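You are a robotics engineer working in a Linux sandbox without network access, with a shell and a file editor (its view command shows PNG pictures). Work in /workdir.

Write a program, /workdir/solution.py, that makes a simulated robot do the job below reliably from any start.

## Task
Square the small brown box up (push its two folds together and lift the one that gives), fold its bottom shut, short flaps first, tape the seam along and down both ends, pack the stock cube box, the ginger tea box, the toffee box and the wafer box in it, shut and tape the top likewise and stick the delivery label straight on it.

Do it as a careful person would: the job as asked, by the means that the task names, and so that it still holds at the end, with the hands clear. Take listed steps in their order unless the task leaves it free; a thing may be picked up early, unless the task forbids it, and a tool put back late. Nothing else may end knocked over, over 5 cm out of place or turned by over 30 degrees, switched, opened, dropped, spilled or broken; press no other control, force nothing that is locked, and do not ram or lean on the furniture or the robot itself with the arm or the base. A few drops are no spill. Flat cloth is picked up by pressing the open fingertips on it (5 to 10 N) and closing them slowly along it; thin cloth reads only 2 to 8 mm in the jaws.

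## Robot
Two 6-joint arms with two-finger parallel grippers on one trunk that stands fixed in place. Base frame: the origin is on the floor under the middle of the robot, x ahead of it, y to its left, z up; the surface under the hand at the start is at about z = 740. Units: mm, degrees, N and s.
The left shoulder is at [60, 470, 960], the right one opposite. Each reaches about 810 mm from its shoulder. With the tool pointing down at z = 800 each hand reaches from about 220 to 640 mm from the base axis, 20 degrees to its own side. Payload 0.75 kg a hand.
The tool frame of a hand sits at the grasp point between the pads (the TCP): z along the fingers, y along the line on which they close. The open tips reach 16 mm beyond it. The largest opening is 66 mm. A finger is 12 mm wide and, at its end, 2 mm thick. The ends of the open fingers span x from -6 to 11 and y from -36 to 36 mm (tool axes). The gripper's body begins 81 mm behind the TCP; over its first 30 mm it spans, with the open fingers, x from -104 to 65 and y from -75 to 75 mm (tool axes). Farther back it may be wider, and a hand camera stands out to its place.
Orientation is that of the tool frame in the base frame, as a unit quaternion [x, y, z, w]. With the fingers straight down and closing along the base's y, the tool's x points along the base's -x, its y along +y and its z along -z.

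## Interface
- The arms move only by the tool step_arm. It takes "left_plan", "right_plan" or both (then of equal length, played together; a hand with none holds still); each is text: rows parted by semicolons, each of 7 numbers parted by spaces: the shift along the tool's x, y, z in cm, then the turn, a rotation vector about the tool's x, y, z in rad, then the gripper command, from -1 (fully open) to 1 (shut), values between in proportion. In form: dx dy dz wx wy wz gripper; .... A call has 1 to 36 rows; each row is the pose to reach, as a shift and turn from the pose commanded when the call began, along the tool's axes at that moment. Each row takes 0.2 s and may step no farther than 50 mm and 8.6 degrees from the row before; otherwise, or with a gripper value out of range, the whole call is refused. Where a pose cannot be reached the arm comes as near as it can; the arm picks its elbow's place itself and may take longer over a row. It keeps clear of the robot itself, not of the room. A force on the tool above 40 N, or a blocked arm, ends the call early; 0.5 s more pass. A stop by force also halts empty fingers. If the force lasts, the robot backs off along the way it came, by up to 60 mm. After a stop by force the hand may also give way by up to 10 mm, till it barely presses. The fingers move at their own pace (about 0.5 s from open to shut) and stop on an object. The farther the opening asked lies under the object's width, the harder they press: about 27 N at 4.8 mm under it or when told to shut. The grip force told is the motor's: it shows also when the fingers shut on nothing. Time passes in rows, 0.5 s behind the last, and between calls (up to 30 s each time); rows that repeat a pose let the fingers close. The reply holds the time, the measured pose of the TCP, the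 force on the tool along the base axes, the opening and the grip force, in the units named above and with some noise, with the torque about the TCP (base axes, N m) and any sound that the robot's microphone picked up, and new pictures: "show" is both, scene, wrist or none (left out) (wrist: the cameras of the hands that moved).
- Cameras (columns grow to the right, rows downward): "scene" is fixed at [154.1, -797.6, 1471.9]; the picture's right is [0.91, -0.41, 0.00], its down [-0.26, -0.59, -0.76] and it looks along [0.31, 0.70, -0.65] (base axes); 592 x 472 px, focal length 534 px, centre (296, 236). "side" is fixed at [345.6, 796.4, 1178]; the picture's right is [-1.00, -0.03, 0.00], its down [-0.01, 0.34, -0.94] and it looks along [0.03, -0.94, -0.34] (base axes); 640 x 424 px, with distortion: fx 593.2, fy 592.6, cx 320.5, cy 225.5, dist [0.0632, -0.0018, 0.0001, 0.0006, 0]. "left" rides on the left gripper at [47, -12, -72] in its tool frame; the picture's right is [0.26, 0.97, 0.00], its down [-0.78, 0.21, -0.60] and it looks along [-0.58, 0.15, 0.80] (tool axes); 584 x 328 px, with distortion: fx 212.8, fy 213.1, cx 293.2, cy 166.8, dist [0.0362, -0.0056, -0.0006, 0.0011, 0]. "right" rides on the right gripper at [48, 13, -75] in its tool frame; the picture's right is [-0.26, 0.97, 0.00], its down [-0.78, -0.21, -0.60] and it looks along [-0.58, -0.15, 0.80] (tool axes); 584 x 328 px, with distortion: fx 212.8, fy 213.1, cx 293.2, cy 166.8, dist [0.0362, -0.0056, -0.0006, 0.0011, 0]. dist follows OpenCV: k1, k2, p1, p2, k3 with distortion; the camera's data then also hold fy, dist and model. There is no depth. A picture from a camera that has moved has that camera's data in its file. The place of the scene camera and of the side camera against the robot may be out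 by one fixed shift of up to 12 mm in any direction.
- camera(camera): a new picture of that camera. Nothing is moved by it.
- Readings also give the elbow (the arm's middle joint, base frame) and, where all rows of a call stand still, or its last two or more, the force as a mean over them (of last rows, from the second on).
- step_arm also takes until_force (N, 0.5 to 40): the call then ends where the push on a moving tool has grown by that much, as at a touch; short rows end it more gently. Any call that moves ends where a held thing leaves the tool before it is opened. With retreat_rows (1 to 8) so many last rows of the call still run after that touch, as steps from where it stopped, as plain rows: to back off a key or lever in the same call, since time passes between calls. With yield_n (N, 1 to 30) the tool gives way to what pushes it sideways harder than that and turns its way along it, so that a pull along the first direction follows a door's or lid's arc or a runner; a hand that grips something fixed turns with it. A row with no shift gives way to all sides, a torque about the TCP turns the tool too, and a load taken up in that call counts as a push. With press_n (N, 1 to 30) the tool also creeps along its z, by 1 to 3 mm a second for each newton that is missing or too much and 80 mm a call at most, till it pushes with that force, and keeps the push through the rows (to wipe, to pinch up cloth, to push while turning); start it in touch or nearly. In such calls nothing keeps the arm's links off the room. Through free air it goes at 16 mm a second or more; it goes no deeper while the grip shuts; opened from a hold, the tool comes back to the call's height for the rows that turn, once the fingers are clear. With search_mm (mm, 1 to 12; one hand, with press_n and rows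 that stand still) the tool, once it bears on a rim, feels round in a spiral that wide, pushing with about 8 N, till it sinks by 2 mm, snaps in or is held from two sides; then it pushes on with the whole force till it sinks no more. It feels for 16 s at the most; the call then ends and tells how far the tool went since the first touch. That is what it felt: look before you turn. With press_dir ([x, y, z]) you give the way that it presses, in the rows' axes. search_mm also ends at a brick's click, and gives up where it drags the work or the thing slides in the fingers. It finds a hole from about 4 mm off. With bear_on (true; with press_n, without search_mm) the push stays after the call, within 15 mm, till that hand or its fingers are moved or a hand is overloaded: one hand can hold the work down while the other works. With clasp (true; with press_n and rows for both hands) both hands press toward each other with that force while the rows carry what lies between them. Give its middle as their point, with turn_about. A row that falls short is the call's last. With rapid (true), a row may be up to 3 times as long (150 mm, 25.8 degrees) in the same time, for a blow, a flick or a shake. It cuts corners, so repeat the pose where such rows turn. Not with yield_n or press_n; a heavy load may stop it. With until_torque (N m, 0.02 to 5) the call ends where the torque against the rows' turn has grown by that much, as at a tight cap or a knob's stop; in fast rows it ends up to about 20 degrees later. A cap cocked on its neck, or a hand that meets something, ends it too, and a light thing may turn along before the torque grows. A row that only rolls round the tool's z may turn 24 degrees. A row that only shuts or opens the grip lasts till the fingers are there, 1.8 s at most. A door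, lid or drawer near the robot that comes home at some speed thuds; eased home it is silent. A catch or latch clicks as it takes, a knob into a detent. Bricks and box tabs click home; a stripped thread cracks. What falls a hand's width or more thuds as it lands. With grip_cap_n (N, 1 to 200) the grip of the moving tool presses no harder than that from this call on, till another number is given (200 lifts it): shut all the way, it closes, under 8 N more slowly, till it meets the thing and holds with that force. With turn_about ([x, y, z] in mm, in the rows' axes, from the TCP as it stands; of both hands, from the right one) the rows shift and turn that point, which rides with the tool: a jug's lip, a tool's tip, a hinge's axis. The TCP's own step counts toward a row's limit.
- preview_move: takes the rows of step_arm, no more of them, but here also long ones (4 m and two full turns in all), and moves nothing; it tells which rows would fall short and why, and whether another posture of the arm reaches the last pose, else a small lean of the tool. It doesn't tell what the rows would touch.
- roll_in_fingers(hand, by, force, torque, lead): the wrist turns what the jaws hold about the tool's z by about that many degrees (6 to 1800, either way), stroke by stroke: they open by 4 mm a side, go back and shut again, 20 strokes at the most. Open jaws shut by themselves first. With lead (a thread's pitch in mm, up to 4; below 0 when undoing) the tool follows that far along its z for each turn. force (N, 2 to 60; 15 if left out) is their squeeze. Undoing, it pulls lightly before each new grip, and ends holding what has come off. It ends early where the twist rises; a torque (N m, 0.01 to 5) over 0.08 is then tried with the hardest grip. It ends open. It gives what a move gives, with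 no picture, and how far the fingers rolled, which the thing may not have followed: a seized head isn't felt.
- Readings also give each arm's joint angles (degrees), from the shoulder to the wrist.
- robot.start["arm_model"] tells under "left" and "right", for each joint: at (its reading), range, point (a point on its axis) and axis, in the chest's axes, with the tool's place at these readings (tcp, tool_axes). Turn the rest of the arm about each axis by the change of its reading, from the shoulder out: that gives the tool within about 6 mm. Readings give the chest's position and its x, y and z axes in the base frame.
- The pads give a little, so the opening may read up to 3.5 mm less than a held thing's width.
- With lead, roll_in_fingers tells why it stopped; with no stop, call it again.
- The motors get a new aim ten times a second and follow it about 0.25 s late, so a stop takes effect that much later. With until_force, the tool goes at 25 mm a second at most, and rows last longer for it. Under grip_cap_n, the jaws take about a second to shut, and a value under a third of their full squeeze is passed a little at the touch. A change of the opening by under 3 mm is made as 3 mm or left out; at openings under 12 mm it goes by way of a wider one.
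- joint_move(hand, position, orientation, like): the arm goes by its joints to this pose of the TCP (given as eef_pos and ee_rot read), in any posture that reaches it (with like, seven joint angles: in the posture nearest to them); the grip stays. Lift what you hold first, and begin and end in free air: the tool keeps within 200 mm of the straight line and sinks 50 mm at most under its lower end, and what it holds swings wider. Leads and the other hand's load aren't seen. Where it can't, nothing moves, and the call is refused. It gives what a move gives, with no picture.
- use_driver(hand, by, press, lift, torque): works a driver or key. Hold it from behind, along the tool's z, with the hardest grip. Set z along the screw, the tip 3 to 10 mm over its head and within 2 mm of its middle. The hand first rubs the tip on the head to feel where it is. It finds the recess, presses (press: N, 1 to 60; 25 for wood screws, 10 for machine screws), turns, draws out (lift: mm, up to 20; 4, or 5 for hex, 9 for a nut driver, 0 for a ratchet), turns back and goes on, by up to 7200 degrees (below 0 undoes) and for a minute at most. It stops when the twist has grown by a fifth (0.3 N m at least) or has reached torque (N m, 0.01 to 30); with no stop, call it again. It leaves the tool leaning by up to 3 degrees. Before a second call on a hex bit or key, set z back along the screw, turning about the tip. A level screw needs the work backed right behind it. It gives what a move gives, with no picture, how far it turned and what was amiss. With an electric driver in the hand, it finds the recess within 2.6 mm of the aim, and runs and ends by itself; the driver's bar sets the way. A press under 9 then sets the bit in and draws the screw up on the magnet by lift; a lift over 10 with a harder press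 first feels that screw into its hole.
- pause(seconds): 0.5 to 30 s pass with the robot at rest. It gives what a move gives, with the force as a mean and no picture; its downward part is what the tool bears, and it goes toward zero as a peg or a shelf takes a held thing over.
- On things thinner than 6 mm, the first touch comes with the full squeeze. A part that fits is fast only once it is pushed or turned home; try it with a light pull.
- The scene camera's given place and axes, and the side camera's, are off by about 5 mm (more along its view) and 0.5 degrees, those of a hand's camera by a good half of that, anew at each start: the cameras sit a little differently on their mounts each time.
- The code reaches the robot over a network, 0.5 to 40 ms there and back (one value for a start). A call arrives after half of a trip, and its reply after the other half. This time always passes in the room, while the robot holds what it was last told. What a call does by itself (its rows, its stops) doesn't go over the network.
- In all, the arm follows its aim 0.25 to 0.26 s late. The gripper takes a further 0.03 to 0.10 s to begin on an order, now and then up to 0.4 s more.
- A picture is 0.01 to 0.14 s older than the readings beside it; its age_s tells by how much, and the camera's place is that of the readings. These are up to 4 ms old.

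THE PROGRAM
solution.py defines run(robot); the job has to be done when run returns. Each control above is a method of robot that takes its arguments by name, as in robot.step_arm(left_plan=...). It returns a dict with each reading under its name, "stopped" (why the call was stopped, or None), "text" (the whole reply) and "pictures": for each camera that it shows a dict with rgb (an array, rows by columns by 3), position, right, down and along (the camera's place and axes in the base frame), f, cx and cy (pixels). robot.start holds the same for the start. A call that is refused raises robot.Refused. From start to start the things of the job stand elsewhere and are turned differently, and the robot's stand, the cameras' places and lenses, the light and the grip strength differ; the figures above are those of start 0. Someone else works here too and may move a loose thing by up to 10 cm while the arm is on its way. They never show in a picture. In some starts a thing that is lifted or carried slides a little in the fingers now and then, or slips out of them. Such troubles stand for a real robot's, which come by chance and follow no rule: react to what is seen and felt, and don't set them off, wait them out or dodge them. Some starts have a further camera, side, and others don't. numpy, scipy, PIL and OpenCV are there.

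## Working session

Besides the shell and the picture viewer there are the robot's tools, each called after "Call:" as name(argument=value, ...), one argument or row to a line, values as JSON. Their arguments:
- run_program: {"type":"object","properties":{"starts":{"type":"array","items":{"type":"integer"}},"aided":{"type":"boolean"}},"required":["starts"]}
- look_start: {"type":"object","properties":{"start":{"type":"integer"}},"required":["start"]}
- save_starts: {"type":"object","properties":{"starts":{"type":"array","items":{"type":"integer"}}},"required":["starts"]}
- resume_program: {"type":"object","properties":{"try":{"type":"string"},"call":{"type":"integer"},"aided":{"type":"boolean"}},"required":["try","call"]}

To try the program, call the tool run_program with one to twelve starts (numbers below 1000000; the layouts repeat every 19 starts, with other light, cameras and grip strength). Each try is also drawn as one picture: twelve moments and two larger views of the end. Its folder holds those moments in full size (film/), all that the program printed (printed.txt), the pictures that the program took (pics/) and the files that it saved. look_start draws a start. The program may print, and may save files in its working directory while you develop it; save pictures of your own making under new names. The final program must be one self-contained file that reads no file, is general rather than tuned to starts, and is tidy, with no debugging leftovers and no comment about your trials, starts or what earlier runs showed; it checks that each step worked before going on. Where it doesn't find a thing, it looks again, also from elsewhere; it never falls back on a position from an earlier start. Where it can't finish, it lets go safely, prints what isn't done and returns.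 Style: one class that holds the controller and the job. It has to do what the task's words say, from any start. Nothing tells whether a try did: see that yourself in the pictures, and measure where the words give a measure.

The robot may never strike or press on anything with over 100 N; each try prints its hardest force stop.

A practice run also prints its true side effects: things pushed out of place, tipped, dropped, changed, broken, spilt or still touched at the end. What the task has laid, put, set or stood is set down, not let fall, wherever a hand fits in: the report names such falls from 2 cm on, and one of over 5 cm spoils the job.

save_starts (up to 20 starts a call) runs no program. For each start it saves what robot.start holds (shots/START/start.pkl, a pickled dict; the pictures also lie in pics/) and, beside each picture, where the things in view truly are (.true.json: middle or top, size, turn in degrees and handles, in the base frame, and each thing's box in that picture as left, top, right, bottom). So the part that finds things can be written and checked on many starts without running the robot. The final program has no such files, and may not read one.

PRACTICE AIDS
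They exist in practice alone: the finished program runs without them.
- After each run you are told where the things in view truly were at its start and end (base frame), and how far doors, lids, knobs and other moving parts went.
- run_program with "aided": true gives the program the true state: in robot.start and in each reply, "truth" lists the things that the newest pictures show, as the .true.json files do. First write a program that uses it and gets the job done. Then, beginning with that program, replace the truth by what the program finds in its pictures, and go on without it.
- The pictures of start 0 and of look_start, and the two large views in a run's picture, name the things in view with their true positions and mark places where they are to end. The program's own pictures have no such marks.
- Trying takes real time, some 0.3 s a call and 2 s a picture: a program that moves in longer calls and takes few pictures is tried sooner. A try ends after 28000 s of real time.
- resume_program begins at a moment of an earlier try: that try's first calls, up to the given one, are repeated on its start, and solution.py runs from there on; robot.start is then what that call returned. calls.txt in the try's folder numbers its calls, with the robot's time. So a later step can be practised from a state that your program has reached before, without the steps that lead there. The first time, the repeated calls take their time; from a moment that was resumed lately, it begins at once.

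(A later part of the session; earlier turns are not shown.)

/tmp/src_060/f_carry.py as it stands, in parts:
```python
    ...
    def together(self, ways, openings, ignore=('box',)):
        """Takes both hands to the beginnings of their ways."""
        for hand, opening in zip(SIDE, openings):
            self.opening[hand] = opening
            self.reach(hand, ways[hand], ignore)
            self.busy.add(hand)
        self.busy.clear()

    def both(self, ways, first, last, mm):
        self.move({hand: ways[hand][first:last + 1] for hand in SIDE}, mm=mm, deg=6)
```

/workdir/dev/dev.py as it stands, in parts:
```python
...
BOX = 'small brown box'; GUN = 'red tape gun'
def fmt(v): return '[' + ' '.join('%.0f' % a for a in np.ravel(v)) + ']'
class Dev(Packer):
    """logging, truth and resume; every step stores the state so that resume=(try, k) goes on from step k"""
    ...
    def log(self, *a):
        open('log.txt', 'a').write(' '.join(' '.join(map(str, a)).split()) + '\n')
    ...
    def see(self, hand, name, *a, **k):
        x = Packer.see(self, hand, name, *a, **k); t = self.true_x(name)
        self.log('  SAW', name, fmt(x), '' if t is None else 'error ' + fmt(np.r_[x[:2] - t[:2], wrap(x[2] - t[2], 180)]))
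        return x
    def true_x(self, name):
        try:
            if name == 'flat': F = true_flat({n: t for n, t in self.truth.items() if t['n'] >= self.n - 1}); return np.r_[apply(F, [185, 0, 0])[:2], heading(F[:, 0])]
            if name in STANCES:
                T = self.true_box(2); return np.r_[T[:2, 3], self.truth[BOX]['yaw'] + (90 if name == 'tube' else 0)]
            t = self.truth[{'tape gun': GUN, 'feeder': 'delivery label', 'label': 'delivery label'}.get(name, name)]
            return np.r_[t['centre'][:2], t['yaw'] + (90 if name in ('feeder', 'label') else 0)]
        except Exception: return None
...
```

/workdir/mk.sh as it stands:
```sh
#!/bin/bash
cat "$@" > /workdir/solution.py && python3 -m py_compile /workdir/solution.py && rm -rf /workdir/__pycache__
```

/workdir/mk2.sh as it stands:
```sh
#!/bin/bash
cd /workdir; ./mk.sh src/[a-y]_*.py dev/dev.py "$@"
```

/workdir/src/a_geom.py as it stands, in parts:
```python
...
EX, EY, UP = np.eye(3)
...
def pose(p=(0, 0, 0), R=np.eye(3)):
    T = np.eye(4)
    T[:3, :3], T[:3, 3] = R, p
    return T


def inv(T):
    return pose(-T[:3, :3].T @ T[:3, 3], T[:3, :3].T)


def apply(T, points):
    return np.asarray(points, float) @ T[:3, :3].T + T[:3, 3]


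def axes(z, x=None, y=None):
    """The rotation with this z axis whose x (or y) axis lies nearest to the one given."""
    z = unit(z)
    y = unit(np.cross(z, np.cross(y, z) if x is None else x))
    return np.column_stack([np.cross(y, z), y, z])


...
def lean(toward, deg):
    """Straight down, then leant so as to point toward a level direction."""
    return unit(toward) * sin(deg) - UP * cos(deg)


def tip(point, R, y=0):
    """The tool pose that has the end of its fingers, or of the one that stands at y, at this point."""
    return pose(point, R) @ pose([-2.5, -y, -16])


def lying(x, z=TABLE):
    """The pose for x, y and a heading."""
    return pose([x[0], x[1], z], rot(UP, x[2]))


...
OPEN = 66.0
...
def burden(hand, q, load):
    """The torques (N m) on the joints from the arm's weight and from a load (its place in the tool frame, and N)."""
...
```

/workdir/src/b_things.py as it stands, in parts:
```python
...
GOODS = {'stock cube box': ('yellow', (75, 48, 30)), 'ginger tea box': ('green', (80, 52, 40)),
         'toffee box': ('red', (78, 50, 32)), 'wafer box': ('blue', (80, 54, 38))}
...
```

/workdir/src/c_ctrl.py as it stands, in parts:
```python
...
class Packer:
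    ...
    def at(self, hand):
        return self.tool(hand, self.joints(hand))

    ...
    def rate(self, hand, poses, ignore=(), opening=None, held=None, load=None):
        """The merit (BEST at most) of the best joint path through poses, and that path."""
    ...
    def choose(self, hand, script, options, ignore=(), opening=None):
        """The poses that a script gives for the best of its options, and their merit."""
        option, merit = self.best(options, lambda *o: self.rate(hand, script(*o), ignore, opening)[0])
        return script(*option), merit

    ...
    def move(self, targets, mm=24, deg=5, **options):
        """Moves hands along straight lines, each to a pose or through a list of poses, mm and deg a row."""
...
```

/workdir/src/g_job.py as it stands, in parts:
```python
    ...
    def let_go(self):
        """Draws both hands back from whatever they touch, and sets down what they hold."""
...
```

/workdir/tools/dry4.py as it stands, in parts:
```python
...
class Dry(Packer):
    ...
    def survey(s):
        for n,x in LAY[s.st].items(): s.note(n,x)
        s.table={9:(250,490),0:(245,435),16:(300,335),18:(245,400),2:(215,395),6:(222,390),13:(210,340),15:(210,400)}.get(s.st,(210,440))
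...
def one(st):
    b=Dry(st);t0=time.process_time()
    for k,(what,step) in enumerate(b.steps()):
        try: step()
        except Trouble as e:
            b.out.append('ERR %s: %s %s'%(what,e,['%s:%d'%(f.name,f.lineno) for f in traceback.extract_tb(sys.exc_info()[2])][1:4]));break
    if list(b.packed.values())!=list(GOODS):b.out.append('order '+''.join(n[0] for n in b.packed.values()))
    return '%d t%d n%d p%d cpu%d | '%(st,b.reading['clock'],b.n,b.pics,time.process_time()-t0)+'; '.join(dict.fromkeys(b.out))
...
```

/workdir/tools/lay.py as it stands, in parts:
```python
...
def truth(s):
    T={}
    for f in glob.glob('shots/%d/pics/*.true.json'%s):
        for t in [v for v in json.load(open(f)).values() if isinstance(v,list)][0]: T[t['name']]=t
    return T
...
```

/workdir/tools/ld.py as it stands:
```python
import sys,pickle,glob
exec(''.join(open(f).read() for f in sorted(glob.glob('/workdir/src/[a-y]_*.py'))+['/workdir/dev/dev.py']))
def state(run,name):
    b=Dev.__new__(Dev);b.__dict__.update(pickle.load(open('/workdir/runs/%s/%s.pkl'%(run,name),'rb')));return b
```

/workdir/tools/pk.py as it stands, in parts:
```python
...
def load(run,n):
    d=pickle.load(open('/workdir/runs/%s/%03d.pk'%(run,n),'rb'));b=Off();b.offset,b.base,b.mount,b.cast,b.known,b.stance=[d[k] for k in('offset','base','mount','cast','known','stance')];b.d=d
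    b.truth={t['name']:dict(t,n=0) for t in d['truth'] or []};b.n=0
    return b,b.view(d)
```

Call:
run_program(
  starts=[21,25,13],
  aided=true,
)

```text
start 21: the program ran to its end; ended at 256 s after 109 calls; force stops 0; side effects: none; picture: runs/070_start21/film.png
truly, at the start (base frame, mm): small brown box middle [386.0, -202.0, 742.0], turned -112.0 degrees; stock cube box middle [398.0, -23.0, 755.0], turned -160.0 degrees; small brown box inside top [344.0, -186.0, 818.0], turned -112.0 degrees; ginger tea box middle [384.0, 144.0, 760.0], turned -175.0 degrees; toffee box middle [347.0, 271.0, 756.0], turned 96.0 degrees; wafer box middle [610.0, -57.0, 759.0], turned -71.0 degrees; delivery label middle [572.0, 94.0, 815.0], turned -84.0 degrees; small brown box back top flap middle [412.0, -374.0, 751.0], turned to 0.0 degrees (shut 90.0, open 0.0); small brown box back wall middle [330.0, -341.0, 751.0], turned to 178.0 degrees (shut 90.0, open 0.0); small brown box front top flap middle [468.0, -235.0, 742.0], turned to 0.0 degrees (shut 90.0, open 0.0); small brown box left top flap middle [478.0, -201.0, 748.0], turned to 0.0 degrees (shut 90.0, open 0.0); small brown box left wall middle [399.0, -170.0, 748.0], turned to 2.0 degrees (shut 90.0, open 0.0); small brown box back bottom flap middle [247.0, -308.0, 751.0], turned to 0.0 degrees (shut 90.0, open 0.0); small brown box right bottom flap middle [238.0, -342.0, 744.0], turned to -0.0 degrees (shut 90.0, open 0.0); red tape gun middle [401.0, -591.0, 769.0], turned 5.0 degrees; small brown box front bottom flap middle [303.0, -169.0, 742.0], turned to 0.0 degrees (shut 90.0, open 0.0)
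truly, at the end (base frame, mm): small brown box middle [381.0, -126.0, 742.0], turned -116.0 degrees; stock cube box middle [267.0, 79.0, 755.0], turned -74.0 degrees; small brown box inside top [341.0, -107.0, 818.0], turned -116.0 degrees; ginger tea box middle [384.0, 144.0, 760.0], turned -175.0 degrees; toffee box middle [347.0, 271.0, 756.0], turned 96.0 degrees; wafer box middle [610.0, -57.0, 759.0], turned -71.0 degrees; delivery label middle [572.0, 94.0, 815.0], turned -84.0 degrees; red tape gun middle [401.0, -591.0, 769.0], turned 5.0 degrees; small brown box back top flap middle [397.0, -300.0, 751.0], turned to 0.1 degrees (shut 90.0, open 0.0); small brown box back wall middle [316.0, -262.0, 751.0], turned to 178.0 degrees (shut 90.0, open 0.0); small brown box right bottom flap middle [225.0, -257.0, 744.0], turned to 0.0 degrees (shut 90.0, open 0.0); small brown box back bottom flap middle [236.0, -223.0, 751.0], turned to -0.1 degrees (shut 90.0, open 0.0)
truly, parts that move: small brown box back top flap turns from 90 (shut) to 0 (open) degrees: 0 at the start, 0 to 0.1 on the way, 0.1 at the end; small brown box back wall turns from 90 (shut) to 0 (open) degrees: 178 at the start, 178 to 178 on the way, 178 at the end; small brown box front top flap turns from 90 (shut) to 0 (open) degrees: 0 at the start, 0 to 0.3 on the way, 0.3 at the end; small brown box left top flap turns from 90 (shut) to 0 (open) degrees: 0 at the start, 0 to 0.1 on the way, 0.1 at the end; small brown box left wall turns from 90 (shut) to 0 (open) degrees: 2 at the start, 2 to 2 on the way, 2 at the end; small brown box back bottom flap turns from 90 (shut) to 0 (open) degrees: 0 at the start, -0.1 to 0 on the way, -0.1 at the end; small brown box right bottom flap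 turns from 90 (shut) to 0 (open) degrees: -0 at the start, -0 to -0 on the way, 0 at the end; small brown box front bottom flap turns from 90 (shut) to 0 (open) degrees: 0 at the start, 0 to 0.8 on the way, 0.8 at the end
Could not square the box: the fold has not risen.

start 25: the program ran to its end; ended at 315 s after 130 calls; force stops 1, the hardest at 40 N; side effects: none; picture: runs/070_start25/film.png
truly, at the start (base frame, mm): small brown box middle [356.0, -196.0, 742.0], turned -115.0 degrees; stock cube box middle [252.0, 14.0, 755.0], turned 0.0 degrees; small brown box inside top [316.0, -177.0, 818.0], turned -115.0 degrees; ginger tea box middle [346.0, 242.0, 760.0], turned 15.0 degrees; toffee box middle [355.0, -10.0, 756.0], turned -8.0 degrees; wafer box middle [325.0, 135.0, 759.0], turned 126.0 degrees; delivery label middle [493.0, 44.0, 815.0], turned -73.0 degrees; label feeder middle [518.0, 51.0, 777.0], turned -73.0 degrees; small brown box left bottom flap middle [294.0, -128.0, 748.0], turned to 0.0 degrees (shut 90.0, open 0.0); small brown box back top flap middle [374.0, -370.0, 751.0], turned to 0.0 degrees (shut 90.0, open 0.0); small brown box back wall middle [293.0, -332.0, 751.0], turned to 178.0 degrees (shut 90.0, open 0.0); small brown box right top flap middle [356.0, -400.0, 744.0], turned to -0.0 degrees (shut 90.0, open 0.0); small brown box front top flap middle [437.0, -234.0, 742.0], turned to 0.0 degrees (shut 90.0, open 0.0); small brown box left top flap middle [448.0, -200.0, 748.0], turned to 0.0 degrees (shut 90.0, open 0.0); small brown box right wall middle [278.0, -364.0, 744.0], turned to 2.0 degrees (shut 90.0, open 0.0); small brown box left wall middle [371.0, -164.0, 748.0],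 turned to 2.0 degrees (shut 90.0, open 0.0)
truly, at the end (base frame, mm): small brown box middle [353.0, -135.0, 742.0], turned -98.0 degrees; stock cube box middle [449.0, 163.0, 755.0], turned 106.0 degrees; small brown box inside top [308.0, -129.0, 818.0], turned -98.0 degrees; ginger tea box middle [346.0, 242.0, 760.0], turned 15.0 degrees; toffee box middle [494.0, 281.0, 756.0], turned 60.0 degrees; wafer box middle [325.0, 135.0, 759.0], turned 126.0 degrees; delivery label middle [493.0, 44.0, 815.0], turned -73.0 degrees; red tape gun middle [394.0, -576.0, 769.0], turned 27.0 degrees; small brown box right wall middle [326.0, -319.0, 744.0], turned to 2.0 degrees (shut 90.0, open 0.0); small brown box right bottom flap middle [242.0, -306.0, 744.0], turned to -0.0 degrees (shut 90.0, open 0.0); small brown box back wall middle [331.0, -284.0, 751.0], turned to 178.0 degrees (shut 90.0, open 0.0); small brown box right top flap middle [410.0, -331.0, 744.0], turned to -0.0 degrees (shut 90.0, open 0.0); small brown box back bottom flap middle [243.0, -271.0, 751.0], turned to 0.4 degrees (shut 90.0, open 0.0); small brown box back top flap middle [419.0, -297.0, 751.0], turned to 0.4 degrees (shut 90.0, open 0.0)
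truly, parts that move: small brown box left bottom flap turns from 90 (shut) to 0 (open) degrees: 0 at the start, 0 to 0.2 on the way, 0.2 at the end; small brown box back top flap turns from 90 (shut) to 0 (open) degrees: 0 at the start, 0 to 0.4 on the way, 0.4 at the end; small brown box back wall turns from 90 (shut) to 0 (open) degrees: 178 at the start, 178 to 178 on the way, 178 at the end; small brown box right top flap turns from 90 (shut) to 0 (open) degrees: -0 at the start, -0 to -0 on the way, -0 at the end; small brown box front top flap turns from 90 (shut) to 0 (open) degrees: 0 at the start, 0 to 0 on the way, 0 at the end; small brown box left top flap turns from 90 (shut) to 0 (open) degrees: 0 at the start, 0 to 0.2 on the way, 0.2 at the end; small brown box right wall turns from 90 (shut) to 0 (open) degrees: 2 at the start, 2 to 2 on the way, 2 at the end; small brown box left wall turns from 90 (shut) to 0 (open) degrees: 2 at the start, 2 to 2 on the way, 2 at the end
Could not square the box: a move was stopped in row 8 (right hand): the force on the tool passed its limit at 40 N (the readings are from after the stop); the commanded pose is now the measured one.

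start 13: the program ran to its end; ended at 319 s after 129 calls; force stops 0; side effects: none; picture: runs/070_start13/film.png
truly, at the start (base frame, mm): stock cube box middle [299.0, -30.0, 755.0], turned -13.0 degrees; small brown box inside top [371.0, -223.0, 818.0], turned -106.0 degrees; ginger tea box middle [273.0, 90.0, 760.0], turned 53.0 degrees; toffee box middle [449.0, -18.0, 756.0], turned 66.0 degrees; wafer box middle [518.0, 146.0, 759.0], turned -11.0 degrees; delivery label middle [596.0, 19.0, 815.0], turned -91.0 degrees; small brown box back wall middle [372.0, -380.0, 751.0], turned to 178.0 degrees (shut 90.0, open 0.0); small brown box back top flap middle [457.0, -405.0, 751.0], turned to 0.0 degrees (shut 90.0, open 0.0); small brown box right wall middle [362.0, -414.0, 744.0], turned to 2.0 degrees (shut 90.0, open 0.0); small brown box back bottom flap middle [287.0, -355.0, 751.0], turned to 0.0 degrees (shut 90.0, open 0.0); small brown box right top flap middle [444.0, -437.0, 744.0], turned to -0.0 degrees (shut 90.0, open 0.0); small brown box right bottom flap middle [281.0, -390.0, 744.0], turned to -0.0 degrees (shut 90.0, open 0.0); small brown box left wall middle [424.0, -202.0, 748.0], turned to 2.0 degrees (shut 90.0, open 0.0); small brown box front top flap middle [499.0, -261.0, 742.0], turned to 0.0 degrees (shut 90.0, open 0.0); small brown box front bottom flap middle [328.0, -211.0, 742.0], turned to 0.0 degrees (shut 90.0, open 0.0); small brown box left top flap middle [505.0, -226.0, 748.0], turned to 0.0 degrees (shut 90.0, open 0.0)
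truly, at the end (base frame, mm): small brown box middle [457.0, -202.0, 742.0], turned -143.0 degrees; stock cube box middle [400.0, 116.0, 755.0], turned -166.0 degrees; small brown box inside top [431.0, -167.0, 818.0], turned -143.0 degrees; ginger tea box middle [273.0, 90.0, 760.0], turned 53.0 degrees; toffee box middle [500.0, -11.0, 756.0], turned 58.0 degrees; wafer box middle [518.0, 146.0, 759.0], turned -11.0 degrees; delivery label middle [596.0, 19.0, 815.0], turned -91.0 degrees; small brown box right top flap middle [360.0, -381.0, 744.0], turned to 0.0 degrees (shut 90.0, open 0.0); small brown box back top flap middle [391.0, -363.0, 751.0], turned to 0.0 degrees (shut 90.0, open 0.0); small brown box right wall middle [309.0, -313.0, 744.0], turned to 2.0 degrees (shut 90.0, open 0.0); small brown box back wall middle [337.0, -292.0, 751.0], turned to 178.0 degrees (shut 90.0, open 0.0); red tape gun middle [397.0, -664.0, 769.0], turned 21.0 degrees; small brown box right bottom flap middle [258.0, -245.0, 744.0], turned to 0.0 degrees (shut 90.0, open 0.0); small brown box back bottom flap middle [284.0, -221.0, 751.0], turned to 0.0 degrees (shut 90.0, open 0.0); small brown box front top flap middle [510.0, -274.0, 742.0], turned to -0.0 degrees (shut 90.0, open 0.0)
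truly, parts that move: small brown box back wall turns from 90 (shut) to 0 (open) degrees: 178 at the start, 178 to 178 on the way, 178 at the end; small brown box back top flap turns from 90 (shut) to 0 (open) degrees: 0 at the start, 0 to 0 on the way, 0 at the end; small brown box right wall turns from 90 (shut) to 0 (open) degrees: 2 at the start, 2 to 2 on the way, 2 at the end; small brown box back bottom flap turns from 90 (shut) to 0 (open) degrees: 0 at the start, 0 to 0 on the way, 0 at the end; small brown box right top flap turns from 90 (shut) to 0 (open) degrees: -0 at the start, -0 to -0 on the way, 0 at the end; small brown box right bottom flap turns from 90 (shut) to 0 (open) degrees: -0 at the start, -0 to -0 on the way, 0 at the end; small brown box left wall turns from 90 (shut) to 0 (open) degrees: 2 at the start, 2 to 2 on the way, 2 at the end; small brown box front top flap turns from 90 (shut) to 0 (open) degrees: 0 at the start, 0 to 0 on the way, -0 at the end
Could not square the box: a move was stopped in row 4 (left hand): the held thing left the tool; the commanded pose is now the measured one.
```

```bash
cd /workdir && for s in 21 25 13; do grep -E "lay_out/(move|anchor|bear)|SAW flat|^> |square(/both)?/move|idle|TROUBLE" runs/070_start$s/log.txt | sed -E 's/ t=[0-9]+//; s/square\/(lay_out\/)?(bear\/)?move:[0-9]+/\2/; s/ \|//g; s/ w66.0| w65.9| w66.1| w0.0| w0.1//g; s/-0([] ])/0\1/g' | cut -c1-150; echo; done
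```

```text
SAW flat [363 -270 -112] error [5 1 0]
65  R [312 -391 769] e[-2 1 -1] F[0 0 2]
66 bear/ R [312 -391 769] e[-2 1 0] F[1 1 2]
67 bear/ R [312 -391 768] e[-2 1 0] F[0 -1 2] small [386 -202 745] y-112 t2
68 bear/ R [312 -391 767] e[-2 1 0] F[1 0 5]
69 bear/ R [312 -391 766] e[-2 0 1] F[0 -1 18]
70  R [312 -352 807] e[-2 0 -4] F[0 0 -3] small [393 -179 742] y-115 t0
SAW flat [366 -248 -114] error [4 -1 0]
74  R [366 -249 772] e[1 -1 2] F[0 1 1]
75 bear/ R [366 -250 768] e[0 -1 0] F[1 2 2]
76 bear/ R [366 -250 768] e[0 -1 1] F[0 -2 8]
77 bear/ R [366 -250 768] e[0 -1 3] F[-1 -2 10]
78 bear/ R [366 -250 768] e[0 -1 5] F[-2 -2 15]
79  R [336 -220 806] e[-1 1 -5] F[0 -1 -4] small [374 -159 742] y-116 t0
SAW flat [344 -227 -116] error [3 -1 0]
84  R [400 -108 770] e[-1 1 0] F[0 0 2]
85 bear/ R [400 -108 767] e[-1 1 0] F[1 0 2]
86 bear/ R [400 -108 765] e[-1 1 0] F[0 0 3]
87 bear/ R [400 -108 765] e[0 2 3] F[0 -3 7]
88 bear/ R [401 -108 764] e[0 1 5] F[-4 -6 13]
89  R [399 -70 806] e[-1 -1 -5] F[0 0 -3] small [378 -128 742] y-115 t0
SAW flat [350 -193 -115] error [4 3 0]
SAW flat [350 -195 -115] error [4 2 0]
97  L [434 -11 756] e[0 2 1] F[-6 8 5] R [285 -344 766] e[1 -1 0] F[1 1 2]
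98  R [291 -322 763] e[-4 -4 -3] F[-6 -9 4] small [384 -117 742] y-116 t0
99  R [303 -300 834] e[0 0 -4] F[0 0 -3] small [387 -115 742] y-116 t0
100  R [324 -253 889] e[-1 1 -1] F[-3 -2 0]
101  L [414 -57 778] e[0 1 -1] F[-3 4 2] R [333 -238 904] e[0 -1 -2] F[-3 -3 0] small [381 -126 742] y-116 t0
102  R [332 -239 902] e[0 0 0] F[0 2 2]
TROUBLE 102 square the box Trouble('the fold has not risen') ['square:1514']
107 idle L [299 451 1090] e[-1 1 0] F[4 -1 2]
108 idle L [299 451 1090] e[-1 1 0] F[4 0 2]
109 idle L [299 451 1090] e[-1 1 0] F[3 -1 2]

SAW flat [337 -264 -115] error [12 0 0]
83  R [281 -382 770] e[-1 -1 0] F[2 1 3]
84 bear/ R [281 -382 768] e[-1 -1 -1] F[3 -1 3]
85 bear/ R [281 -382 767] e[-1 -1 -1] F[1 -1 3] small [356 -196 744] y-115 t1
86 bear/ R [281 -381 766] e[-1 -1 -1] F[1 0 4]
87 bear/ R [281 -381 765] e[-1 -1 0] F[0 -1 9] small [356 -196 746] y-115 t2
88 bear/ R [281 -381 766] e[0 -1 1] F[-1 -5 20]
89  R [329 -331 808] e[-2 0 -3] F[-1 0 -3] small [376 -145 742] y-108 t0
SAW flat [362 -219 -108] error [9 -2 0]
94  R [320 -343 770] e[-1 0 0] F[1 0 3]
95 bear/ R [320 -343 768] e[-1 0 0] F[1 0 3]
96 bear/ R [320 -343 767] e[-1 0 0] F[1 0 2]
97 bear/ R [320 -343 766] e[-1 0 -1] F[2 0 2] small [376 -145 745] y-108 t2
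98 bear/ R [320 -343 765] e[-1 0 0] F[0 0 5]
99 bear/ R [321 -343 765] e[0 0 1] F[-1 0 13]
100  R [320 -383 809] e[-1 0 -3] F[0 -1 -4] small [364 -170 742] y-103 t0
SAW flat [356 -244 -103] error [10 -1 0]
104  R [385 -118 769] e[-1 1 -1] F[0 0 2]
105 bear/ R [385 -118 767] e[-1 1 0] F[2 1 2]
106 bear/ R [385 -118 765] e[-1 1 0] F[1 2 1]
107 bear/ R [385 -118 764] e[-1 1 1] F[0 -1 4]
108 bear/ R [386 -117 764] e[0 1 4] F[-1 -2 8]
109 bear/ R [386 -117 764] e[0 1 6] F[-2 -4 12]
110  R [357 -91 806] e[-1 -1 -5] F[-1 -1 -2] small [347 -147 742] y-99 t0
SAW flat [345 -221 -99] error [10 0 0]
SAW flat [345 -222 -99] error [10 -1 0]
118  L [374 -24 755] e[-1 0 0] F[-6 8 6] R [323 -384 765] e[0 -1 -1] F[1 0 2]
119  R [325 -362 764] e[-2 -6 -2] F[-5 -11 7] small [348 -136 742] y-99 t0
120  R [327 -354 830] e[-3 -17 -7] F[-4 -24 -1] small [349 -135 762] y-99 t11
121  R [336 -345 863] e[-2 -59 -27] F[2 0 2] small [352 -132 773] y-98 t16
> 121 stopped in row 8 (right hand): the force on the tool passed its limit at 40 N (the readings are from after the stop); the commanded pose is now 
122 square/move/anchor:955 L [378 -23 756] e[2 1 1] F[1 3 0]
123 square/move/anchor:955 R [335 -347 863] e[0 -1 0] F[0 -3 0]
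TROUBLE 123 square the box Trouble('a move was stopped in row 8 (right hand): the force on the tool passed its limit at 40 N (the readings are from af
128 idle L [299 450 1092] e[-1 0 2] F[2 0 1]
129 idle L [299 450 1092] e[-1 0 2] F[3 -1 1]
130 idle L [299 450 1092] e[-1 0 2] F[3 -1 1]

SAW flat [397 -306 -105] error [4 2 1]
84  R [361 -432 770] e[-1 0 0] F[-1 0 8] w65.7 small [414 -236 746] y-106 t2
85 bear/ R [361 -432 770] e[-1 0 1] F[-2 0 11] w65.4
86  R [311 -381 810] e[-2 1 -1] F[-1 0 -4] small [436 -211 742] y-124 t0
SAW flat [397 -270 -123] error [2 3 1]
105  R [324 -381 770] e[-1 -1 0] F[1 0 4]
106 bear/ R [324 -381 770] e[-1 -1 1] F[-1 -1 10] w65.7
107 bear/ R [324 -382 769] e[-1 -2 1] F[-4 -1 15] w65.4
108  R [275 -330 809] e[-1 0 -2] F[-1 -1 -3] toffe [494 -8 756] y58 t0
SAW flat [401 -243 -143] error [4 4 0]
> 119 stopped in row 4 (left hand): the held thing left the tool; the commanded pose is now the measured one
TROUBLE 121 square the box Trouble('a move was stopped in row 4 (left hand): the held thing left the tool; the commanded pose is now the measured one'
127 idle L [300 450 1090] e[0 0 0] F[4 -1 1] w65.7
128 idle L [300 450 1090] e[0 0 0] F[3 0 1] w65.7
129 idle L [300 450 1090] e[0 0 0] F[3 0 2] w65.7
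```

```bash
cd /workdir
grep MARK runs/070_start21/log.txt runs/070_start25/log.txt; cat > exp/e45.py <<'E'
def trial(b, ll, rl, z, deep):
    x = b.true_x('flat'); F = lying(x) @ pose([-185, 0, 0]); Fi = inv(F)
    def left(side): return [F @ tip([u, 0, h], axes(lean(EX, ll), x=side * EY)) for u, h in ((-14, 30), (-8, -1), (2, 1), (-3, -1))]
    def right(side): return [F @ tip([u, 0, h], axes(lean(-EX, rl), y=side * EX), 33 * side) for u, h in ((392, 30), (392, z), (392, z), (380, z), (368 - deep, z), (368 - deep, z + 8), (367 - deep, z + 16), (366 - deep, z + 24), (368 - deep, z + 2), (385, z + 2))]
    ways = {'left': b.choose('left', left, [(0, 1), (0, -1)], ('box', 'table'), 0)[0], 'right': b.choose('right', right, [(0, 1), (0, -1)], ('box', 'table'), OPEN)[0]}
    b.together(ways, (0, OPEN), ('box', 'table'))
    b.both(ways, 1, 3, 6)
    s = 'TRIAL L%d R%.1f z%.1f d%d:' % (ll, rl, z, deep)
    for T in ways['right'][4:8]:
        b.move({'right': T}, mm=3)
        A = Fi @ b.at('right'); t = min((apply(A, [0, y, 16]) for y in (-33, 33)), key=lambda p: -p[0]); l = apply(Fi @ b.at('left'), [0, 0, 16])
        s += ' | R %.1f %.1f L %.1f %.1f F%.0f %.0f cz %.1f w%.1f' % (t[0], t[2], l[0], l[2], np.dot(b.reading['right_contact_force'], F[:3, 0]), b.reading['right_contact_force'][2], b.truth[BOX]['centre'][2] - 741.75, 180 - b.truth[BOX + ' back wall']['now'])
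    b.log(s)
    b.move({'right': ways['right'][8:]}, mm=6)
    b.both(ways, 0, 0, 10)
def run(robot):
    b = Dev(robot, resume=('070_start21', 'T103')); b.let_go(); b.see('right', 'flat')
    for ll in (30, 45):
        for rl, z in ((10, 4.5), (10, 7), (10, 9), (10, 11), (6, 3.5), (4.5, 3.5)):
            try: trial(b, ll, rl, z, 14)
            except Trouble as e: b.log('TRIAL', e); b.let_go()
E
./mk2.sh exp/e45.py
```

```text
runs/070_start21/log.txt:MARK 0 call 0 t=0
runs/070_start21/log.txt:MARK 1 call 45 t=122
runs/070_start21/log.txt:MARK T103 call 103 t=244
runs/070_start25/log.txt:MARK 0 call 0 t=0
runs/070_start25/log.txt:MARK 1 call 47 t=138
runs/070_start25/log.txt:MARK T124 call 124 t=303
```

Call:
resume_program(
  try="070_start21",
  call=103,
  aided=true,
)

```text
start 21: the program ran to its end; ended at 347 s after 53 calls; force stops 0; side effects: none; picture: runs/071_start21/film.png
truly, at the start (base frame, mm): small brown box middle [386.0, -202.0, 742.0], turned -112.0 degrees; stock cube box middle [398.0, -23.0, 755.0], turned -160.0 degrees; small brown box inside top [344.0, -186.0, 818.0], turned -112.0 degrees; ginger tea box middle [384.0, 144.0, 760.0], turned -175.0 degrees; toffee box middle [347.0, 271.0, 756.0], turned 96.0 degrees; wafer box middle [610.0, -57.0, 759.0], turned -71.0 degrees; delivery label middle [572.0, 94.0, 815.0], turned -84.0 degrees; small brown box back top flap middle [412.0, -374.0, 751.0], turned to 0.0 degrees (shut 90.0, open 0.0); small brown box back wall middle [330.0, -341.0, 751.0], turned to 178.0 degrees (shut 90.0, open 0.0); small brown box front top flap middle [468.0, -235.0, 742.0], turned to 0.0 degrees (shut 90.0, open 0.0); small brown box left top flap middle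 [478.0, -201.0, 748.0], turned to 0.0 degrees (shut 90.0, open 0.0); small brown box left wall middle [399.0, -170.0, 748.0], turned to 2.0 degrees (shut 90.0, open 0.0); small brown box back bottom flap middle [247.0, -308.0, 751.0], turned to 0.0 degrees (shut 90.0, open 0.0); small brown box right bottom flap middle [238.0, -342.0, 744.0], turned to -0.0 degrees (shut 90.0, open 0.0); red tape gun middle [401.0, -591.0, 769.0], turned 5.0 degrees; small brown box front bottom flap middle [303.0, -169.0, 742.0], turned to 0.0 degrees (shut 90.0, open 0.0)
truly, at the end (base frame, mm): small brown box middle [392.0, -117.0, 742.0], turned -117.0 degrees; stock cube box middle [267.0, 79.0, 755.0], turned -74.0 degrees; small brown box inside top [352.0, -97.0, 818.0], turned -117.0 degrees; ginger tea box middle [384.0, 144.0, 760.0], turned -175.0 degrees; toffee box middle [347.0, 271.0, 756.0], turned 96.0 degrees; wafer box middle [610.0, -57.0, 759.0], turned -71.0 degrees; delivery label middle [572.0, 94.0, 815.0], turned -84.0 degrees; red tape gun middle [401.0, -591.0, 769.0], turned 5.0 degrees; small brown box right top flap middle [384.0, -320.0, 744.0], turned to 0.1 degrees (shut 90.0, open 0.0); small brown box right wall middle [308.0, -282.0, 744.0], turned to 2.0 degrees (shut 90.0, open 0.0); small brown box back top flap middle [404.0, -291.0, 751.0], turned to 0.1 degrees (shut 90.0, open 0.0); small brown box back wall middle [324.0, -251.0, 751.0], turned to 178.0 degrees (shut 90.0, open 0.0); small brown box right bottom flap middle [233.0, -243.0, 744.0], turned to -0.0 degrees (shut 90.0, open 0.0); small brown box back bottom flap middle [245.0, -210.0, 751.0], turned to 0.4 degrees (shut 90.0, open 0.0)
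truly, parts that move: small brown box back top flap turns from 90 (shut) to 0 (open) degrees: 0 at the start, 0 to 0.1 on the way, 0.1 at the end; small brown box back wall turns from 90 (shut) to 0 (open) degrees: 178 at the start, 178 to 178 on the way, 178 at the end; small brown box front top flap turns from 90 (shut) to 0 (open) degrees: 0 at the start, 0 to 0.3 on the way, 0.3 at the end; small brown box left top flap turns from 90 (shut) to 0 (open) degrees: 0 at the start, 0 to 0.1 on the way, 0.1 at the end; small brown box left wall turns from 90 (shut) to 0 (open) degrees: 2 at the start, 2 to 2 on the way, 2 at the end; small brown box back bottom flap turns from 90 (shut) to 0 (open) degrees: 0 at the start, -0.1 to 0.4 on the way, 0.4 at the end; small brown box right bottom flap turns from 90 (shut) to 0 (open) degrees: -0 at the start, -0 to -0 on the way, -0 at the end; small brown box front bottom flap turns from 90 (shut) to 0 (open) degrees: 0 at the start, 0 to 0.8 on the way, 0.7 at the end
```

```bash
cd /workdir && grep -E "TRIAL|^>" runs/071_start21/log.txt | cut -c1-220
```

```text
TRIAL L30 R10.0 z4.5 d14: | R 358.7 2.8 L -10.4 -0.2 F8 3 cz 0.2 w2.0 | R 357.1 9.0 L -11.6 -0.3 F5 -4 cz 2.2 w2.0 | R 357.0 16.3 L -11.6 -0.3 F5 -4 cz 4.2 w2.0 | R 356.6 24.1 L -11.6 -0.3 F5 -4 cz 6.2 w2.0
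TRIAL L30 R10.0 z7.0 d14: | R 357.8 5.8 L -11.6 0.5 F9 3 cz 0.2 w2.0 | R 356.0 12.1 L -12.9 0.3 F4 -4 cz 2.2 w2.0 | R 356.0 18.9 L -12.9 0.3 F4 -4 cz 4.2 w2.0 | R 355.9 26.4 L -12.9 0.3 F4 -4 cz 6.2 w2.0
TRIAL L30 R10.0 z9.0 d14: | R 357.7 7.0 L -12.4 -0.0 F7 2 cz 0.2 w2.0 | R 356.9 13.6 L -12.4 -0.0 F3 -4 cz 2.2 w2.0 | R 356.6 21.1 L -12.4 -0.0 F4 -5 cz 4.2 w2.0 | R 356.2 28.5 L -12.4 -0.0 F5 -5 cz 6.2 w2.0
TRIAL the left hand cannot get at its work
TRIAL the left hand cannot get at its work
TRIAL the left hand cannot get at its work
TRIAL the left hand cannot get at its work
TRIAL the left hand cannot get at its work
TRIAL the left hand cannot get at its work
TRIAL the left hand cannot get at its work
TRIAL the left hand cannot get at its work
TRIAL the left hand cannot get at its work
```

```bash
cd /workdir && cat > exp/e45.py <<'E'
def trial(b, x0, ll, rl, z, deep):
    x = b.true_x('flat'); d = apply(inv(lying(x)), lying(x0)[:3, 3])[0] + 8; F = lying(x) @ pose([-185 + d, 0, 0]); Fi = inv(F)
    def left(side): return [F @ tip([u, 0, h], axes(lean(EX, ll), x=side * EY)) for u, h in ((-12 - d, 30), (-10 - d, 0), (4, 1), (3, -1))]
    def right(side): return [F @ tip([u, 0, h], axes(lean(-EX, rl), y=side * EX), 33 * side) for u, h in ((392, 30), (392, z), (392, z), (380, z), (368 - deep, z), (368 - deep, z + 8), (367 - deep, z + 16), (362 - deep, z + 24), (368 - deep, z + 2), (385, z + 2))]
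    ig = ('box', 'table', *GOODS, 'feeder')
    ways = {'left': b.choose('left', left, [(0, 1), (0, -1)], ig, 0)[0], 'right': b.choose('right', right, [(0, 1), (0, -1)], ig, OPEN)[0]}
    b.together(ways, (0, OPEN), ig)
    b.both(ways, 1, 3, 6)
    s = 'TRIAL L%d R%.1f z%.1f:' % (ll, rl, z)
    for T in ways['right'][4:8]:
        b.move({'right': T}, mm=3)
        A = Fi @ b.at('right'); t = min((apply(A, [0, y, 16]) for y in (-33, 33)), key=lambda p: -p[0]); l = apply(Fi @ b.at('left'), [0, 0, 16])
        s += ' | R %.0f %.1f L %.0f %.1f F%.0f cz %.0f w%.1f' % (t[0], t[2], l[0], l[2], np.dot(b.reading['right_contact_force'], F[:3, 0]), b.truth[BOX]['centre'][2] - 741.75, 180 - b.truth[BOX + ' back wall']['now'])
    b.log(s)
    b.move({'right': ways['right'][8:]}, mm=6)
    b.both(ways, 0, 0, 10)
def run(robot):
    b = Dev(robot, resume=('070_start21', 'T103')); b.let_go(); b.see('right', 'flat'); x0 = b.true_x('flat')
    for ll in (30, 45):
        for rl, z in ((10, 4.5), (10, 7), (10, 9), (10, 11), (6, 3.5), (4.5, 3.5)):
            try: trial(b, x0, ll, rl, z, 17)
            except Trouble as e: b.log('TRIAL', e); b.let_go()
E
./mk2.sh exp/e45.py
```

```text
(no output)
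```

Call:
resume_program(
  try="070_start21",
  call=103,
  aided=true,
)

```text
start 21: the program ran to its end; ended at 315 s after 39 calls; force stops 0; side effects: none; picture: runs/072_start21/film.png
truly, at the start (base frame, mm): small brown box middle [386.0, -202.0, 742.0], turned -112.0 degrees; stock cube box middle [398.0, -23.0, 755.0], turned -160.0 degrees; small brown box inside top [344.0, -186.0, 818.0], turned -112.0 degrees; ginger tea box middle [384.0, 144.0, 760.0], turned -175.0 degrees; toffee box middle [347.0, 271.0, 756.0], turned 96.0 degrees; wafer box middle [610.0, -57.0, 759.0], turned -71.0 degrees; delivery label middle [572.0, 94.0, 815.0], turned -84.0 degrees; small brown box back top flap middle [412.0, -374.0, 751.0], turned to 0.0 degrees (shut 90.0, open 0.0); small brown box back wall middle [330.0, -341.0, 751.0], turned to 178.0 degrees (shut 90.0, open 0.0); small brown box front top flap middle [468.0, -235.0, 742.0], turned to 0.0 degrees (shut 90.0, open 0.0); small brown box left top flap middle [478.0, -201.0, 748.0], turned to 0.0 degrees (shut 90.0, open 0.0); small brown box left wall middle [399.0, -170.0, 748.0], turned to 2.0 degrees (shut 90.0, open 0.0); small brown box back bottom flap middle [247.0, -308.0, 751.0], turned to 0.0 degrees (shut 90.0, open 0.0); small brown box right bottom flap middle [238.0, -342.0, 744.0], turned to -0.0 degrees (shut 90.0, open 0.0); red tape gun middle [401.0, -591.0, 769.0], turned 5.0 degrees; small brown box front bottom flap middle [303.0, -169.0, 742.0], turned to 0.0 degrees (shut 90.0, open 0.0)
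truly, at the end (base frame, mm): small brown box middle [382.0, -130.0, 742.0], turned -116.0 degrees; stock cube box middle [267.0, 79.0, 755.0], turned -74.0 degrees; small brown box inside top [342.0, -110.0, 818.0], turned -116.0 degrees; ginger tea box middle [384.0, 144.0, 760.0], turned -175.0 degrees; toffee box middle [347.0, 271.0, 756.0], turned 96.0 degrees; wafer box middle [610.0, -57.0, 759.0], turned -71.0 degrees; delivery label middle [572.0, 94.0, 815.0], turned -84.0 degrees; red tape gun middle [401.0, -591.0, 769.0], turned 5.0 degrees; small brown box back top flap middle [395.0, -304.0, 751.0], turned to 0.1 degrees (shut 90.0, open 0.0); small brown box back wall middle [316.0, -264.0, 751.0], turned to 178.0 degrees (shut 90.0, open 0.0); small brown box right bottom flap middle [224.0, -259.0, 744.0], turned to 0.0 degrees (shut 90.0, open 0.0); small brown box back bottom flap middle [236.0, -225.0, 751.0], turned to -0.1 degrees (shut 90.0, open 0.0)
truly, parts that move: small brown box back top flap turns from 90 (shut) to 0 (open) degrees: 0 at the start, 0 to 0.1 on the way, 0.1 at the end; small brown box back wall turns from 90 (shut) to 0 (open) degrees: 178 at the start, 178 to 178 on the way, 178 at the end; small brown box front top flap turns from 90 (shut) to 0 (open) degrees: 0 at the start, 0 to 0.3 on the way, 0.3 at the end; small brown box left top flap turns from 90 (shut) to 0 (open) degrees: 0 at the start, 0 to 0.1 on the way, 0.1 at the end; small brown box left wall turns from 90 (shut) to 0 (open) degrees: 2 at the start, 2 to 2 on the way, 2 at the end; small brown box back bottom flap turns from 90 (shut) to 0 (open) degrees: 0 at the start, -0.1 to 0 on the way, -0.1 at the end; small brown box right bottom flap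 turns from 90 (shut) to 0 (open) degrees: -0 at the start, -0 to -0 on the way, 0 at the end; small brown box front bottom flap turns from 90 (shut) to 0 (open) degrees: 0 at the start, 0 to 0.8 on the way, 0.8 at the end
```

```bash
cd /workdir && grep -E "TRIAL|^>" runs/072_start21/log.txt | cut -c1-220
```

```text
TRIAL L30 R10.0 z4.5: | R 359 2.4 L -9 -0.5 F16 cz 0 w2.0 | R 358 7.2 L -10 -0.7 F9 cz 1 w2.0 | R 359 14.4 L -10 -0.7 F10 cz 3 w2.0 | R 357 21.0 L -11 -0.7 F13 cz 5 w2.0
TRIAL the left hand cannot get at its work
TRIAL the left hand cannot get at its work
TRIAL the left hand cannot get at its work
TRIAL the left hand cannot get at its work
TRIAL the left hand cannot get at its work
TRIAL the left hand cannot get at its work
TRIAL the left hand cannot get at its work
TRIAL the left hand cannot get at its work
TRIAL the left hand cannot get at its work
TRIAL the left hand cannot get at its work
TRIAL the left hand cannot get at its work
```

```bash
cd /workdir && cat > /tmp/t11.py <<'E'
exec(open('/workdir/tools/dry4.py').read().split("def one(")[0])
b=Dry(2);b.survey()
for run,m,x in (('070_start21','T103',[346,-196,-116]),('070_start25','T124',[343,-209,-98])):
    d=pickle.load(open('/workdir/runs/%s/m%s.pkl'%(run,m),'rb'));b.offset=d['offset'];b.base=d['base'];print(fmt(np.degrees(b.offset['left'])*10),fmt(b.base['left']))
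    F=lying(np.array(x,float))@pose([-177,0,0])
    for ll in (13,30,38,45,55,65):
        for side in (1,-1):
            way=[F @ tip([u, 0, h], axes(lean(EX, ll), x=side * EY)) for u, h in ((-20, 30), (-18, 0), (4, 1), (3, -1))]
            m,p=b.rate('left',way,('box','table',*GOODS,'feeder'),0)
            print(ll,side,round(m),None if p is None else (fmt(np.degrees(p[-1])),burden('left',p,np.zeros(4))[:,1].max().round(1)))
E
python3 /tmp/t11.py
```

```text
[5 4 -5 -31 -9 -11] [-7 -1 -1]
13 1 -999 None
13 -1 -999 None
30 1 -2 ('[44 66 43 -145 -63 8]', np.float64(10.8))
30 -1 -999 None
38 1 0 ('[42 66 47 -135 -61 -1]', np.float64(10.7))
38 -1 -999 None
45 1 -4 ('[40 67 49 -126 -61 -8]', np.float64(10.7))
45 -1 -999 None
55 1 -999 None
55 -1 -999 None
65 1 -999 None
65 -1 -999 None
[8 2 -3 -29 -46 17] [-10 -2 -4]
13 1 21 ('[54 57 57 13 62 -140]', np.float64(10.3))
13 -1 21 ('[54 58 55 13 63 40]', np.float64(10.6))
30 1 25 ('[50 51 74 -141 -35 16]', np.float64(9.9))
30 -1 26 ('[49 52 73 38 45 16]', np.float64(10.0))
38 1 25 ('[47 50 79 -124 -31 -2]', np.float64(9.7))
38 -1 26 ('[47 51 78 55 41 -1]', np.float64(9.9))
45 1 25 ('[46 51 83 -108 -32 -18]', np.float64(9.6))
45 -1 26 ('[45 51 82 71 41 -17]', np.float64(9.8))
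55 1 25 ('[43 53 86 92 46 142]', np.float64(9.4))
55 -1 24 ('[43 53 85 91 46 -37]', np.float64(9.7))
65 1 21 ('[41 57 87 105 55 128]', np.float64(9.3))
65 -1 20 ('[41 57 86 104 55 -51]', np.float64(9.6))
```

```bash
cd /workdir && sed -i "s/('070_start21', 'T103')/('070_start25', 'T124')/" exp/e45.py && ./mk2.sh exp/e45.py
```

```text
(no output)
```

Call:
resume_program(
  try="070_start25",
  call=124,
  aided=true,
)

```text
start 25: the program ran to its end; ended at 527 s after 117 calls; force stops 2, the hardest at 40 N; side effects: none; picture: runs/073_start25/film.png
truly, at the start (base frame, mm): small brown box middle [356.0, -196.0, 742.0], turned -115.0 degrees; stock cube box middle [252.0, 14.0, 755.0], turned 0.0 degrees; small brown box inside top [316.0, -177.0, 818.0], turned -115.0 degrees; ginger tea box middle [346.0, 242.0, 760.0], turned 15.0 degrees; toffee box middle [355.0, -10.0, 756.0], turned -8.0 degrees; wafer box middle [325.0, 135.0, 759.0], turned 126.0 degrees; delivery label middle [493.0, 44.0, 815.0], turned -73.0 degrees; label feeder middle [518.0, 51.0, 777.0], turned -73.0 degrees; small brown box left bottom flap middle [294.0, -128.0, 748.0], turned to 0.0 degrees (shut 90.0, open 0.0); small brown box back top flap middle [374.0, -370.0, 751.0], turned to 0.0 degrees (shut 90.0, open 0.0); small brown box back wall middle [293.0, -332.0, 751.0], turned to 178.0 degrees (shut 90.0, open 0.0); small brown box right top flap middle [356.0, -400.0, 744.0], turned to -0.0 degrees (shut 90.0, open 0.0); small brown box front top flap middle [437.0, -234.0, 742.0], turned to 0.0 degrees (shut 90.0, open 0.0); small brown box left top flap middle [448.0, -200.0, 748.0], turned to 0.0 degrees (shut 90.0, open 0.0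); small brown box right wall middle [278.0, -364.0, 744.0], turned to 2.0 degrees (shut 90.0, open 0.0); small brown box left wall middle [371.0, -164.0, 748.0], turned to 2.0 degrees (shut 90.0, open 0.0)
truly, at the end (base frame, mm): small brown box middle [371.0, -124.0, 742.0], turned -100.0 degrees; stock cube box middle [449.0, 163.0, 755.0], turned 106.0 degrees; small brown box inside top [327.0, -117.0, 818.0], turned -100.0 degrees; ginger tea box middle [346.0, 242.0, 760.0], turned 15.0 degrees; toffee box middle [494.0, 281.0, 756.0], turned 60.0 degrees; wafer box middle [323.0, 135.0, 759.0], turned 126.0 degrees; delivery label middle [494.0, 41.0, 815.0], turned -72.0 degrees; small brown box right wall middle [340.0, -307.0, 744.0], turned to 2.0 degrees (shut 90.0, open 0.0); small brown box left wall middle [377.0, -89.0, 748.0], turned to 2.0 degrees (shut 90.0, open 0.0); small brown box left bottom flap middle [293.0, -75.0, 748.0], turned to 0.2 degrees (shut 90.0, open 0.0); small brown box right bottom flap middle [256.0, -292.0, 744.0], turned to -0.0 degrees (shut 90.0, open 0.0); small brown box back wall middle [346.0, -272.0, 751.0], turned to 178.0 degrees (shut 90.0, open 0.0); small brown box right top flap middle [424.0, -321.0, 744.0], turned to -0.0 degrees (shut 90.0, open 0.0); small brown box left top flap middle [460.0, -104.0, 748.0], turned to 0.2 degrees (shut 90.0, open 0.0); label feeder middle [519.0, 49.0, 777.0], turned -72.0 degrees; small brown box front bottom flap middle [283.0, -109.0, 742.0], turned to 0.0 degrees (shut 90.0, open 0.0)
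truly, parts that move: small brown box left bottom flap turns from 90 (shut) to 0 (open) degrees: 0 at the start, 0 to 0.2 on the way, 0.2 at the end; small brown box back top flap turns from 90 (shut) to 0 (open) degrees: 0 at the start, 0 to 0.4 on the way, 0.4 at the end; small brown box back wall turns from 90 (shut) to 0 (open) degrees: 178 at the start, 170.4 to 178 on the way, 178 at the end; small brown box right top flap turns from 90 (shut) to 0 (open) degrees: -0 at the start, -0.1 to -0 on the way, -0 at the end; small brown box front top flap turns from 90 (shut) to 0 (open) degrees: 0 at the start, 0 to 0 on the way, 0 at the end; small brown box left top flap turns from 90 (shut) to 0 (open) degrees: 0 at the start, 0 to 0.2 on the way, 0.2 at the end; small brown box right wall turns from 90 (shut) to 0 (open) degrees: 2 at the start, 2 to 9.6 on the way, 2 at the end; small brown box left wall turns from 90 (shut) to 0 (open) degrees: 2 at the start, 2 to 9.6 on the way, 2 at the end
```

```bash
cd /workdir && grep -E "TRIAL|^>" runs/073_start25/log.txt | cut -c1-220
```

```text
TRIAL L30 R10.0 z4.5: | R 364 4.6 L -2 5.4 F25 cz 0 w2.0 | R 362 8.4 L -3 5.2 F19 cz 1 w2.0 | R 362 16.3 L -4 5.1 F20 cz 3 w2.0 | R 361 23.2 L -5 5.1 F24 cz 5 w2.0
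TRIAL L30 R10.0 z7.0: | R 364 7.3 L -3 1.4 F25 cz 0 w2.0 | R 362 12.0 L -4 1.3 F18 cz 0 w3.7 | R 361 19.6 L -5 1.3 F18 cz 0 w6.6 | R 360 27.2 L -5 1.2 F22 cz 0 w9.6
TRIAL L30 R10.0 z9.0: | R 363 9.1 L -4 3.9 F24 cz 0 w2.0 | R 362 13.2 L -5 3.7 F18 cz 1 w2.0 | R 362 21.4 L -5 3.7 F18 cz 3 w2.0 | R 361 28.2 L -5 3.6 F22 cz 5 w2.0
TRIAL L30 R10.0 z11.0: | R 364 10.0 L -2 4.7 F25 cz 0 w2.0 | R 363 14.3 L -3 4.5 F20 cz 1 w2.0 | R 362 23.0 L -3 4.5 F18 cz 4 w2.0 | R 360 29.1 L -5 4.2 F23 cz 5 w2.0
TRIAL L30 R6.0 z3.5: | R 364 5.1 L -4 0.2 F27 cz 0 w2.0 | R 363 7.1 L -5 1.2 F18 cz 0 w2.2 | R 362 15.2 L -5 1.2 F18 cz 0 w5.1 | R 361 22.5 L -5 1.1 F22 cz 1 w6.9
TRIAL L30 R4.5 z3.5: | R 362 6.1 L -6 1.5 F24 cz 0 w2.0 | R 361 8.9 L -6 0.5 F13 cz 0 w2.2 | R 360 16.1 L -6 0.5 F13 cz 0 w4.9 | R 359 23.4 L -7 0.4 F19 cz 1 w6.7
TRIAL L45 R10.0 z4.5: | R 358 4.9 L 2 6.0 F12 cz 0 w2.0 | R 356 9.1 L 2 6.0 F8 cz 1 w2.0 | R 356 17.5 L 2 6.2 F7 cz 4 w2.0 | R 355 25.1 L 2 6.2 F14 cz 6 w2.0
TRIAL L45 R10.0 z7.0: | R 363 7.4 L -3 4.3 F23 cz 0 w2.0 | R 362 10.9 L -5 4.2 F18 cz 1 w2.0 | R 362 19.4 L -5 4.2 F18 cz 3 w2.0 | R 360 26.3 L -5 4.2 F22 cz 0 w9.2
> 205 stopped in row 10 (left hand): the force on the tool passed its limit at 40 N (the readings are from after the stop); the commanded pose is now the measured one
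TRIAL L45 R10.0 z9.0: | R 352 10.0 L 4 16.0 F2 cz 0 w2.0 | R 351 17.0 L 4 16.0 F-0 cz 0 w2.0 | R 350 24.4 L 4 16.0 F1 cz 0 w2.0 | R 345 33.0 L 4 16.0 F2 cz 0 w2.0
TRIAL L45 R10.0 z11.0: | R 352 12.4 L 4 5.4 F2 cz 0 w2.0 | R 351 18.8 L 4 5.4 F0 cz 0 w2.0 | R 351 26.4 L 4 5.4 F0 cz 0 w2.0 | R 345 34.7 L 4 5.4 F0 cz 0 w2.0
TRIAL L45 R6.0 z3.5: | R 351 5.1 L 9 19.6 F3 cz 0 w2.0 | R 351 11.4 L 9 19.6 F1 cz 0 w2.0 | R 350 19.5 L 9 19.6 F1 cz 0 w2.0 | R 346 26.8 L 9 19.6 F1 cz 0 w2.0
TRIAL L45 R4.5 z3.5: | R 352 4.4 L -2 22.0 F3 cz 2 w2.0 | R 351 11.0 L -2 22.0 F2 cz 0 w2.0 | R 351 19.6 L -1 22.6 F0 cz 0 w2.0 | R 345 27.5 L -1 22.6 F1 cz 0 w2.0
```

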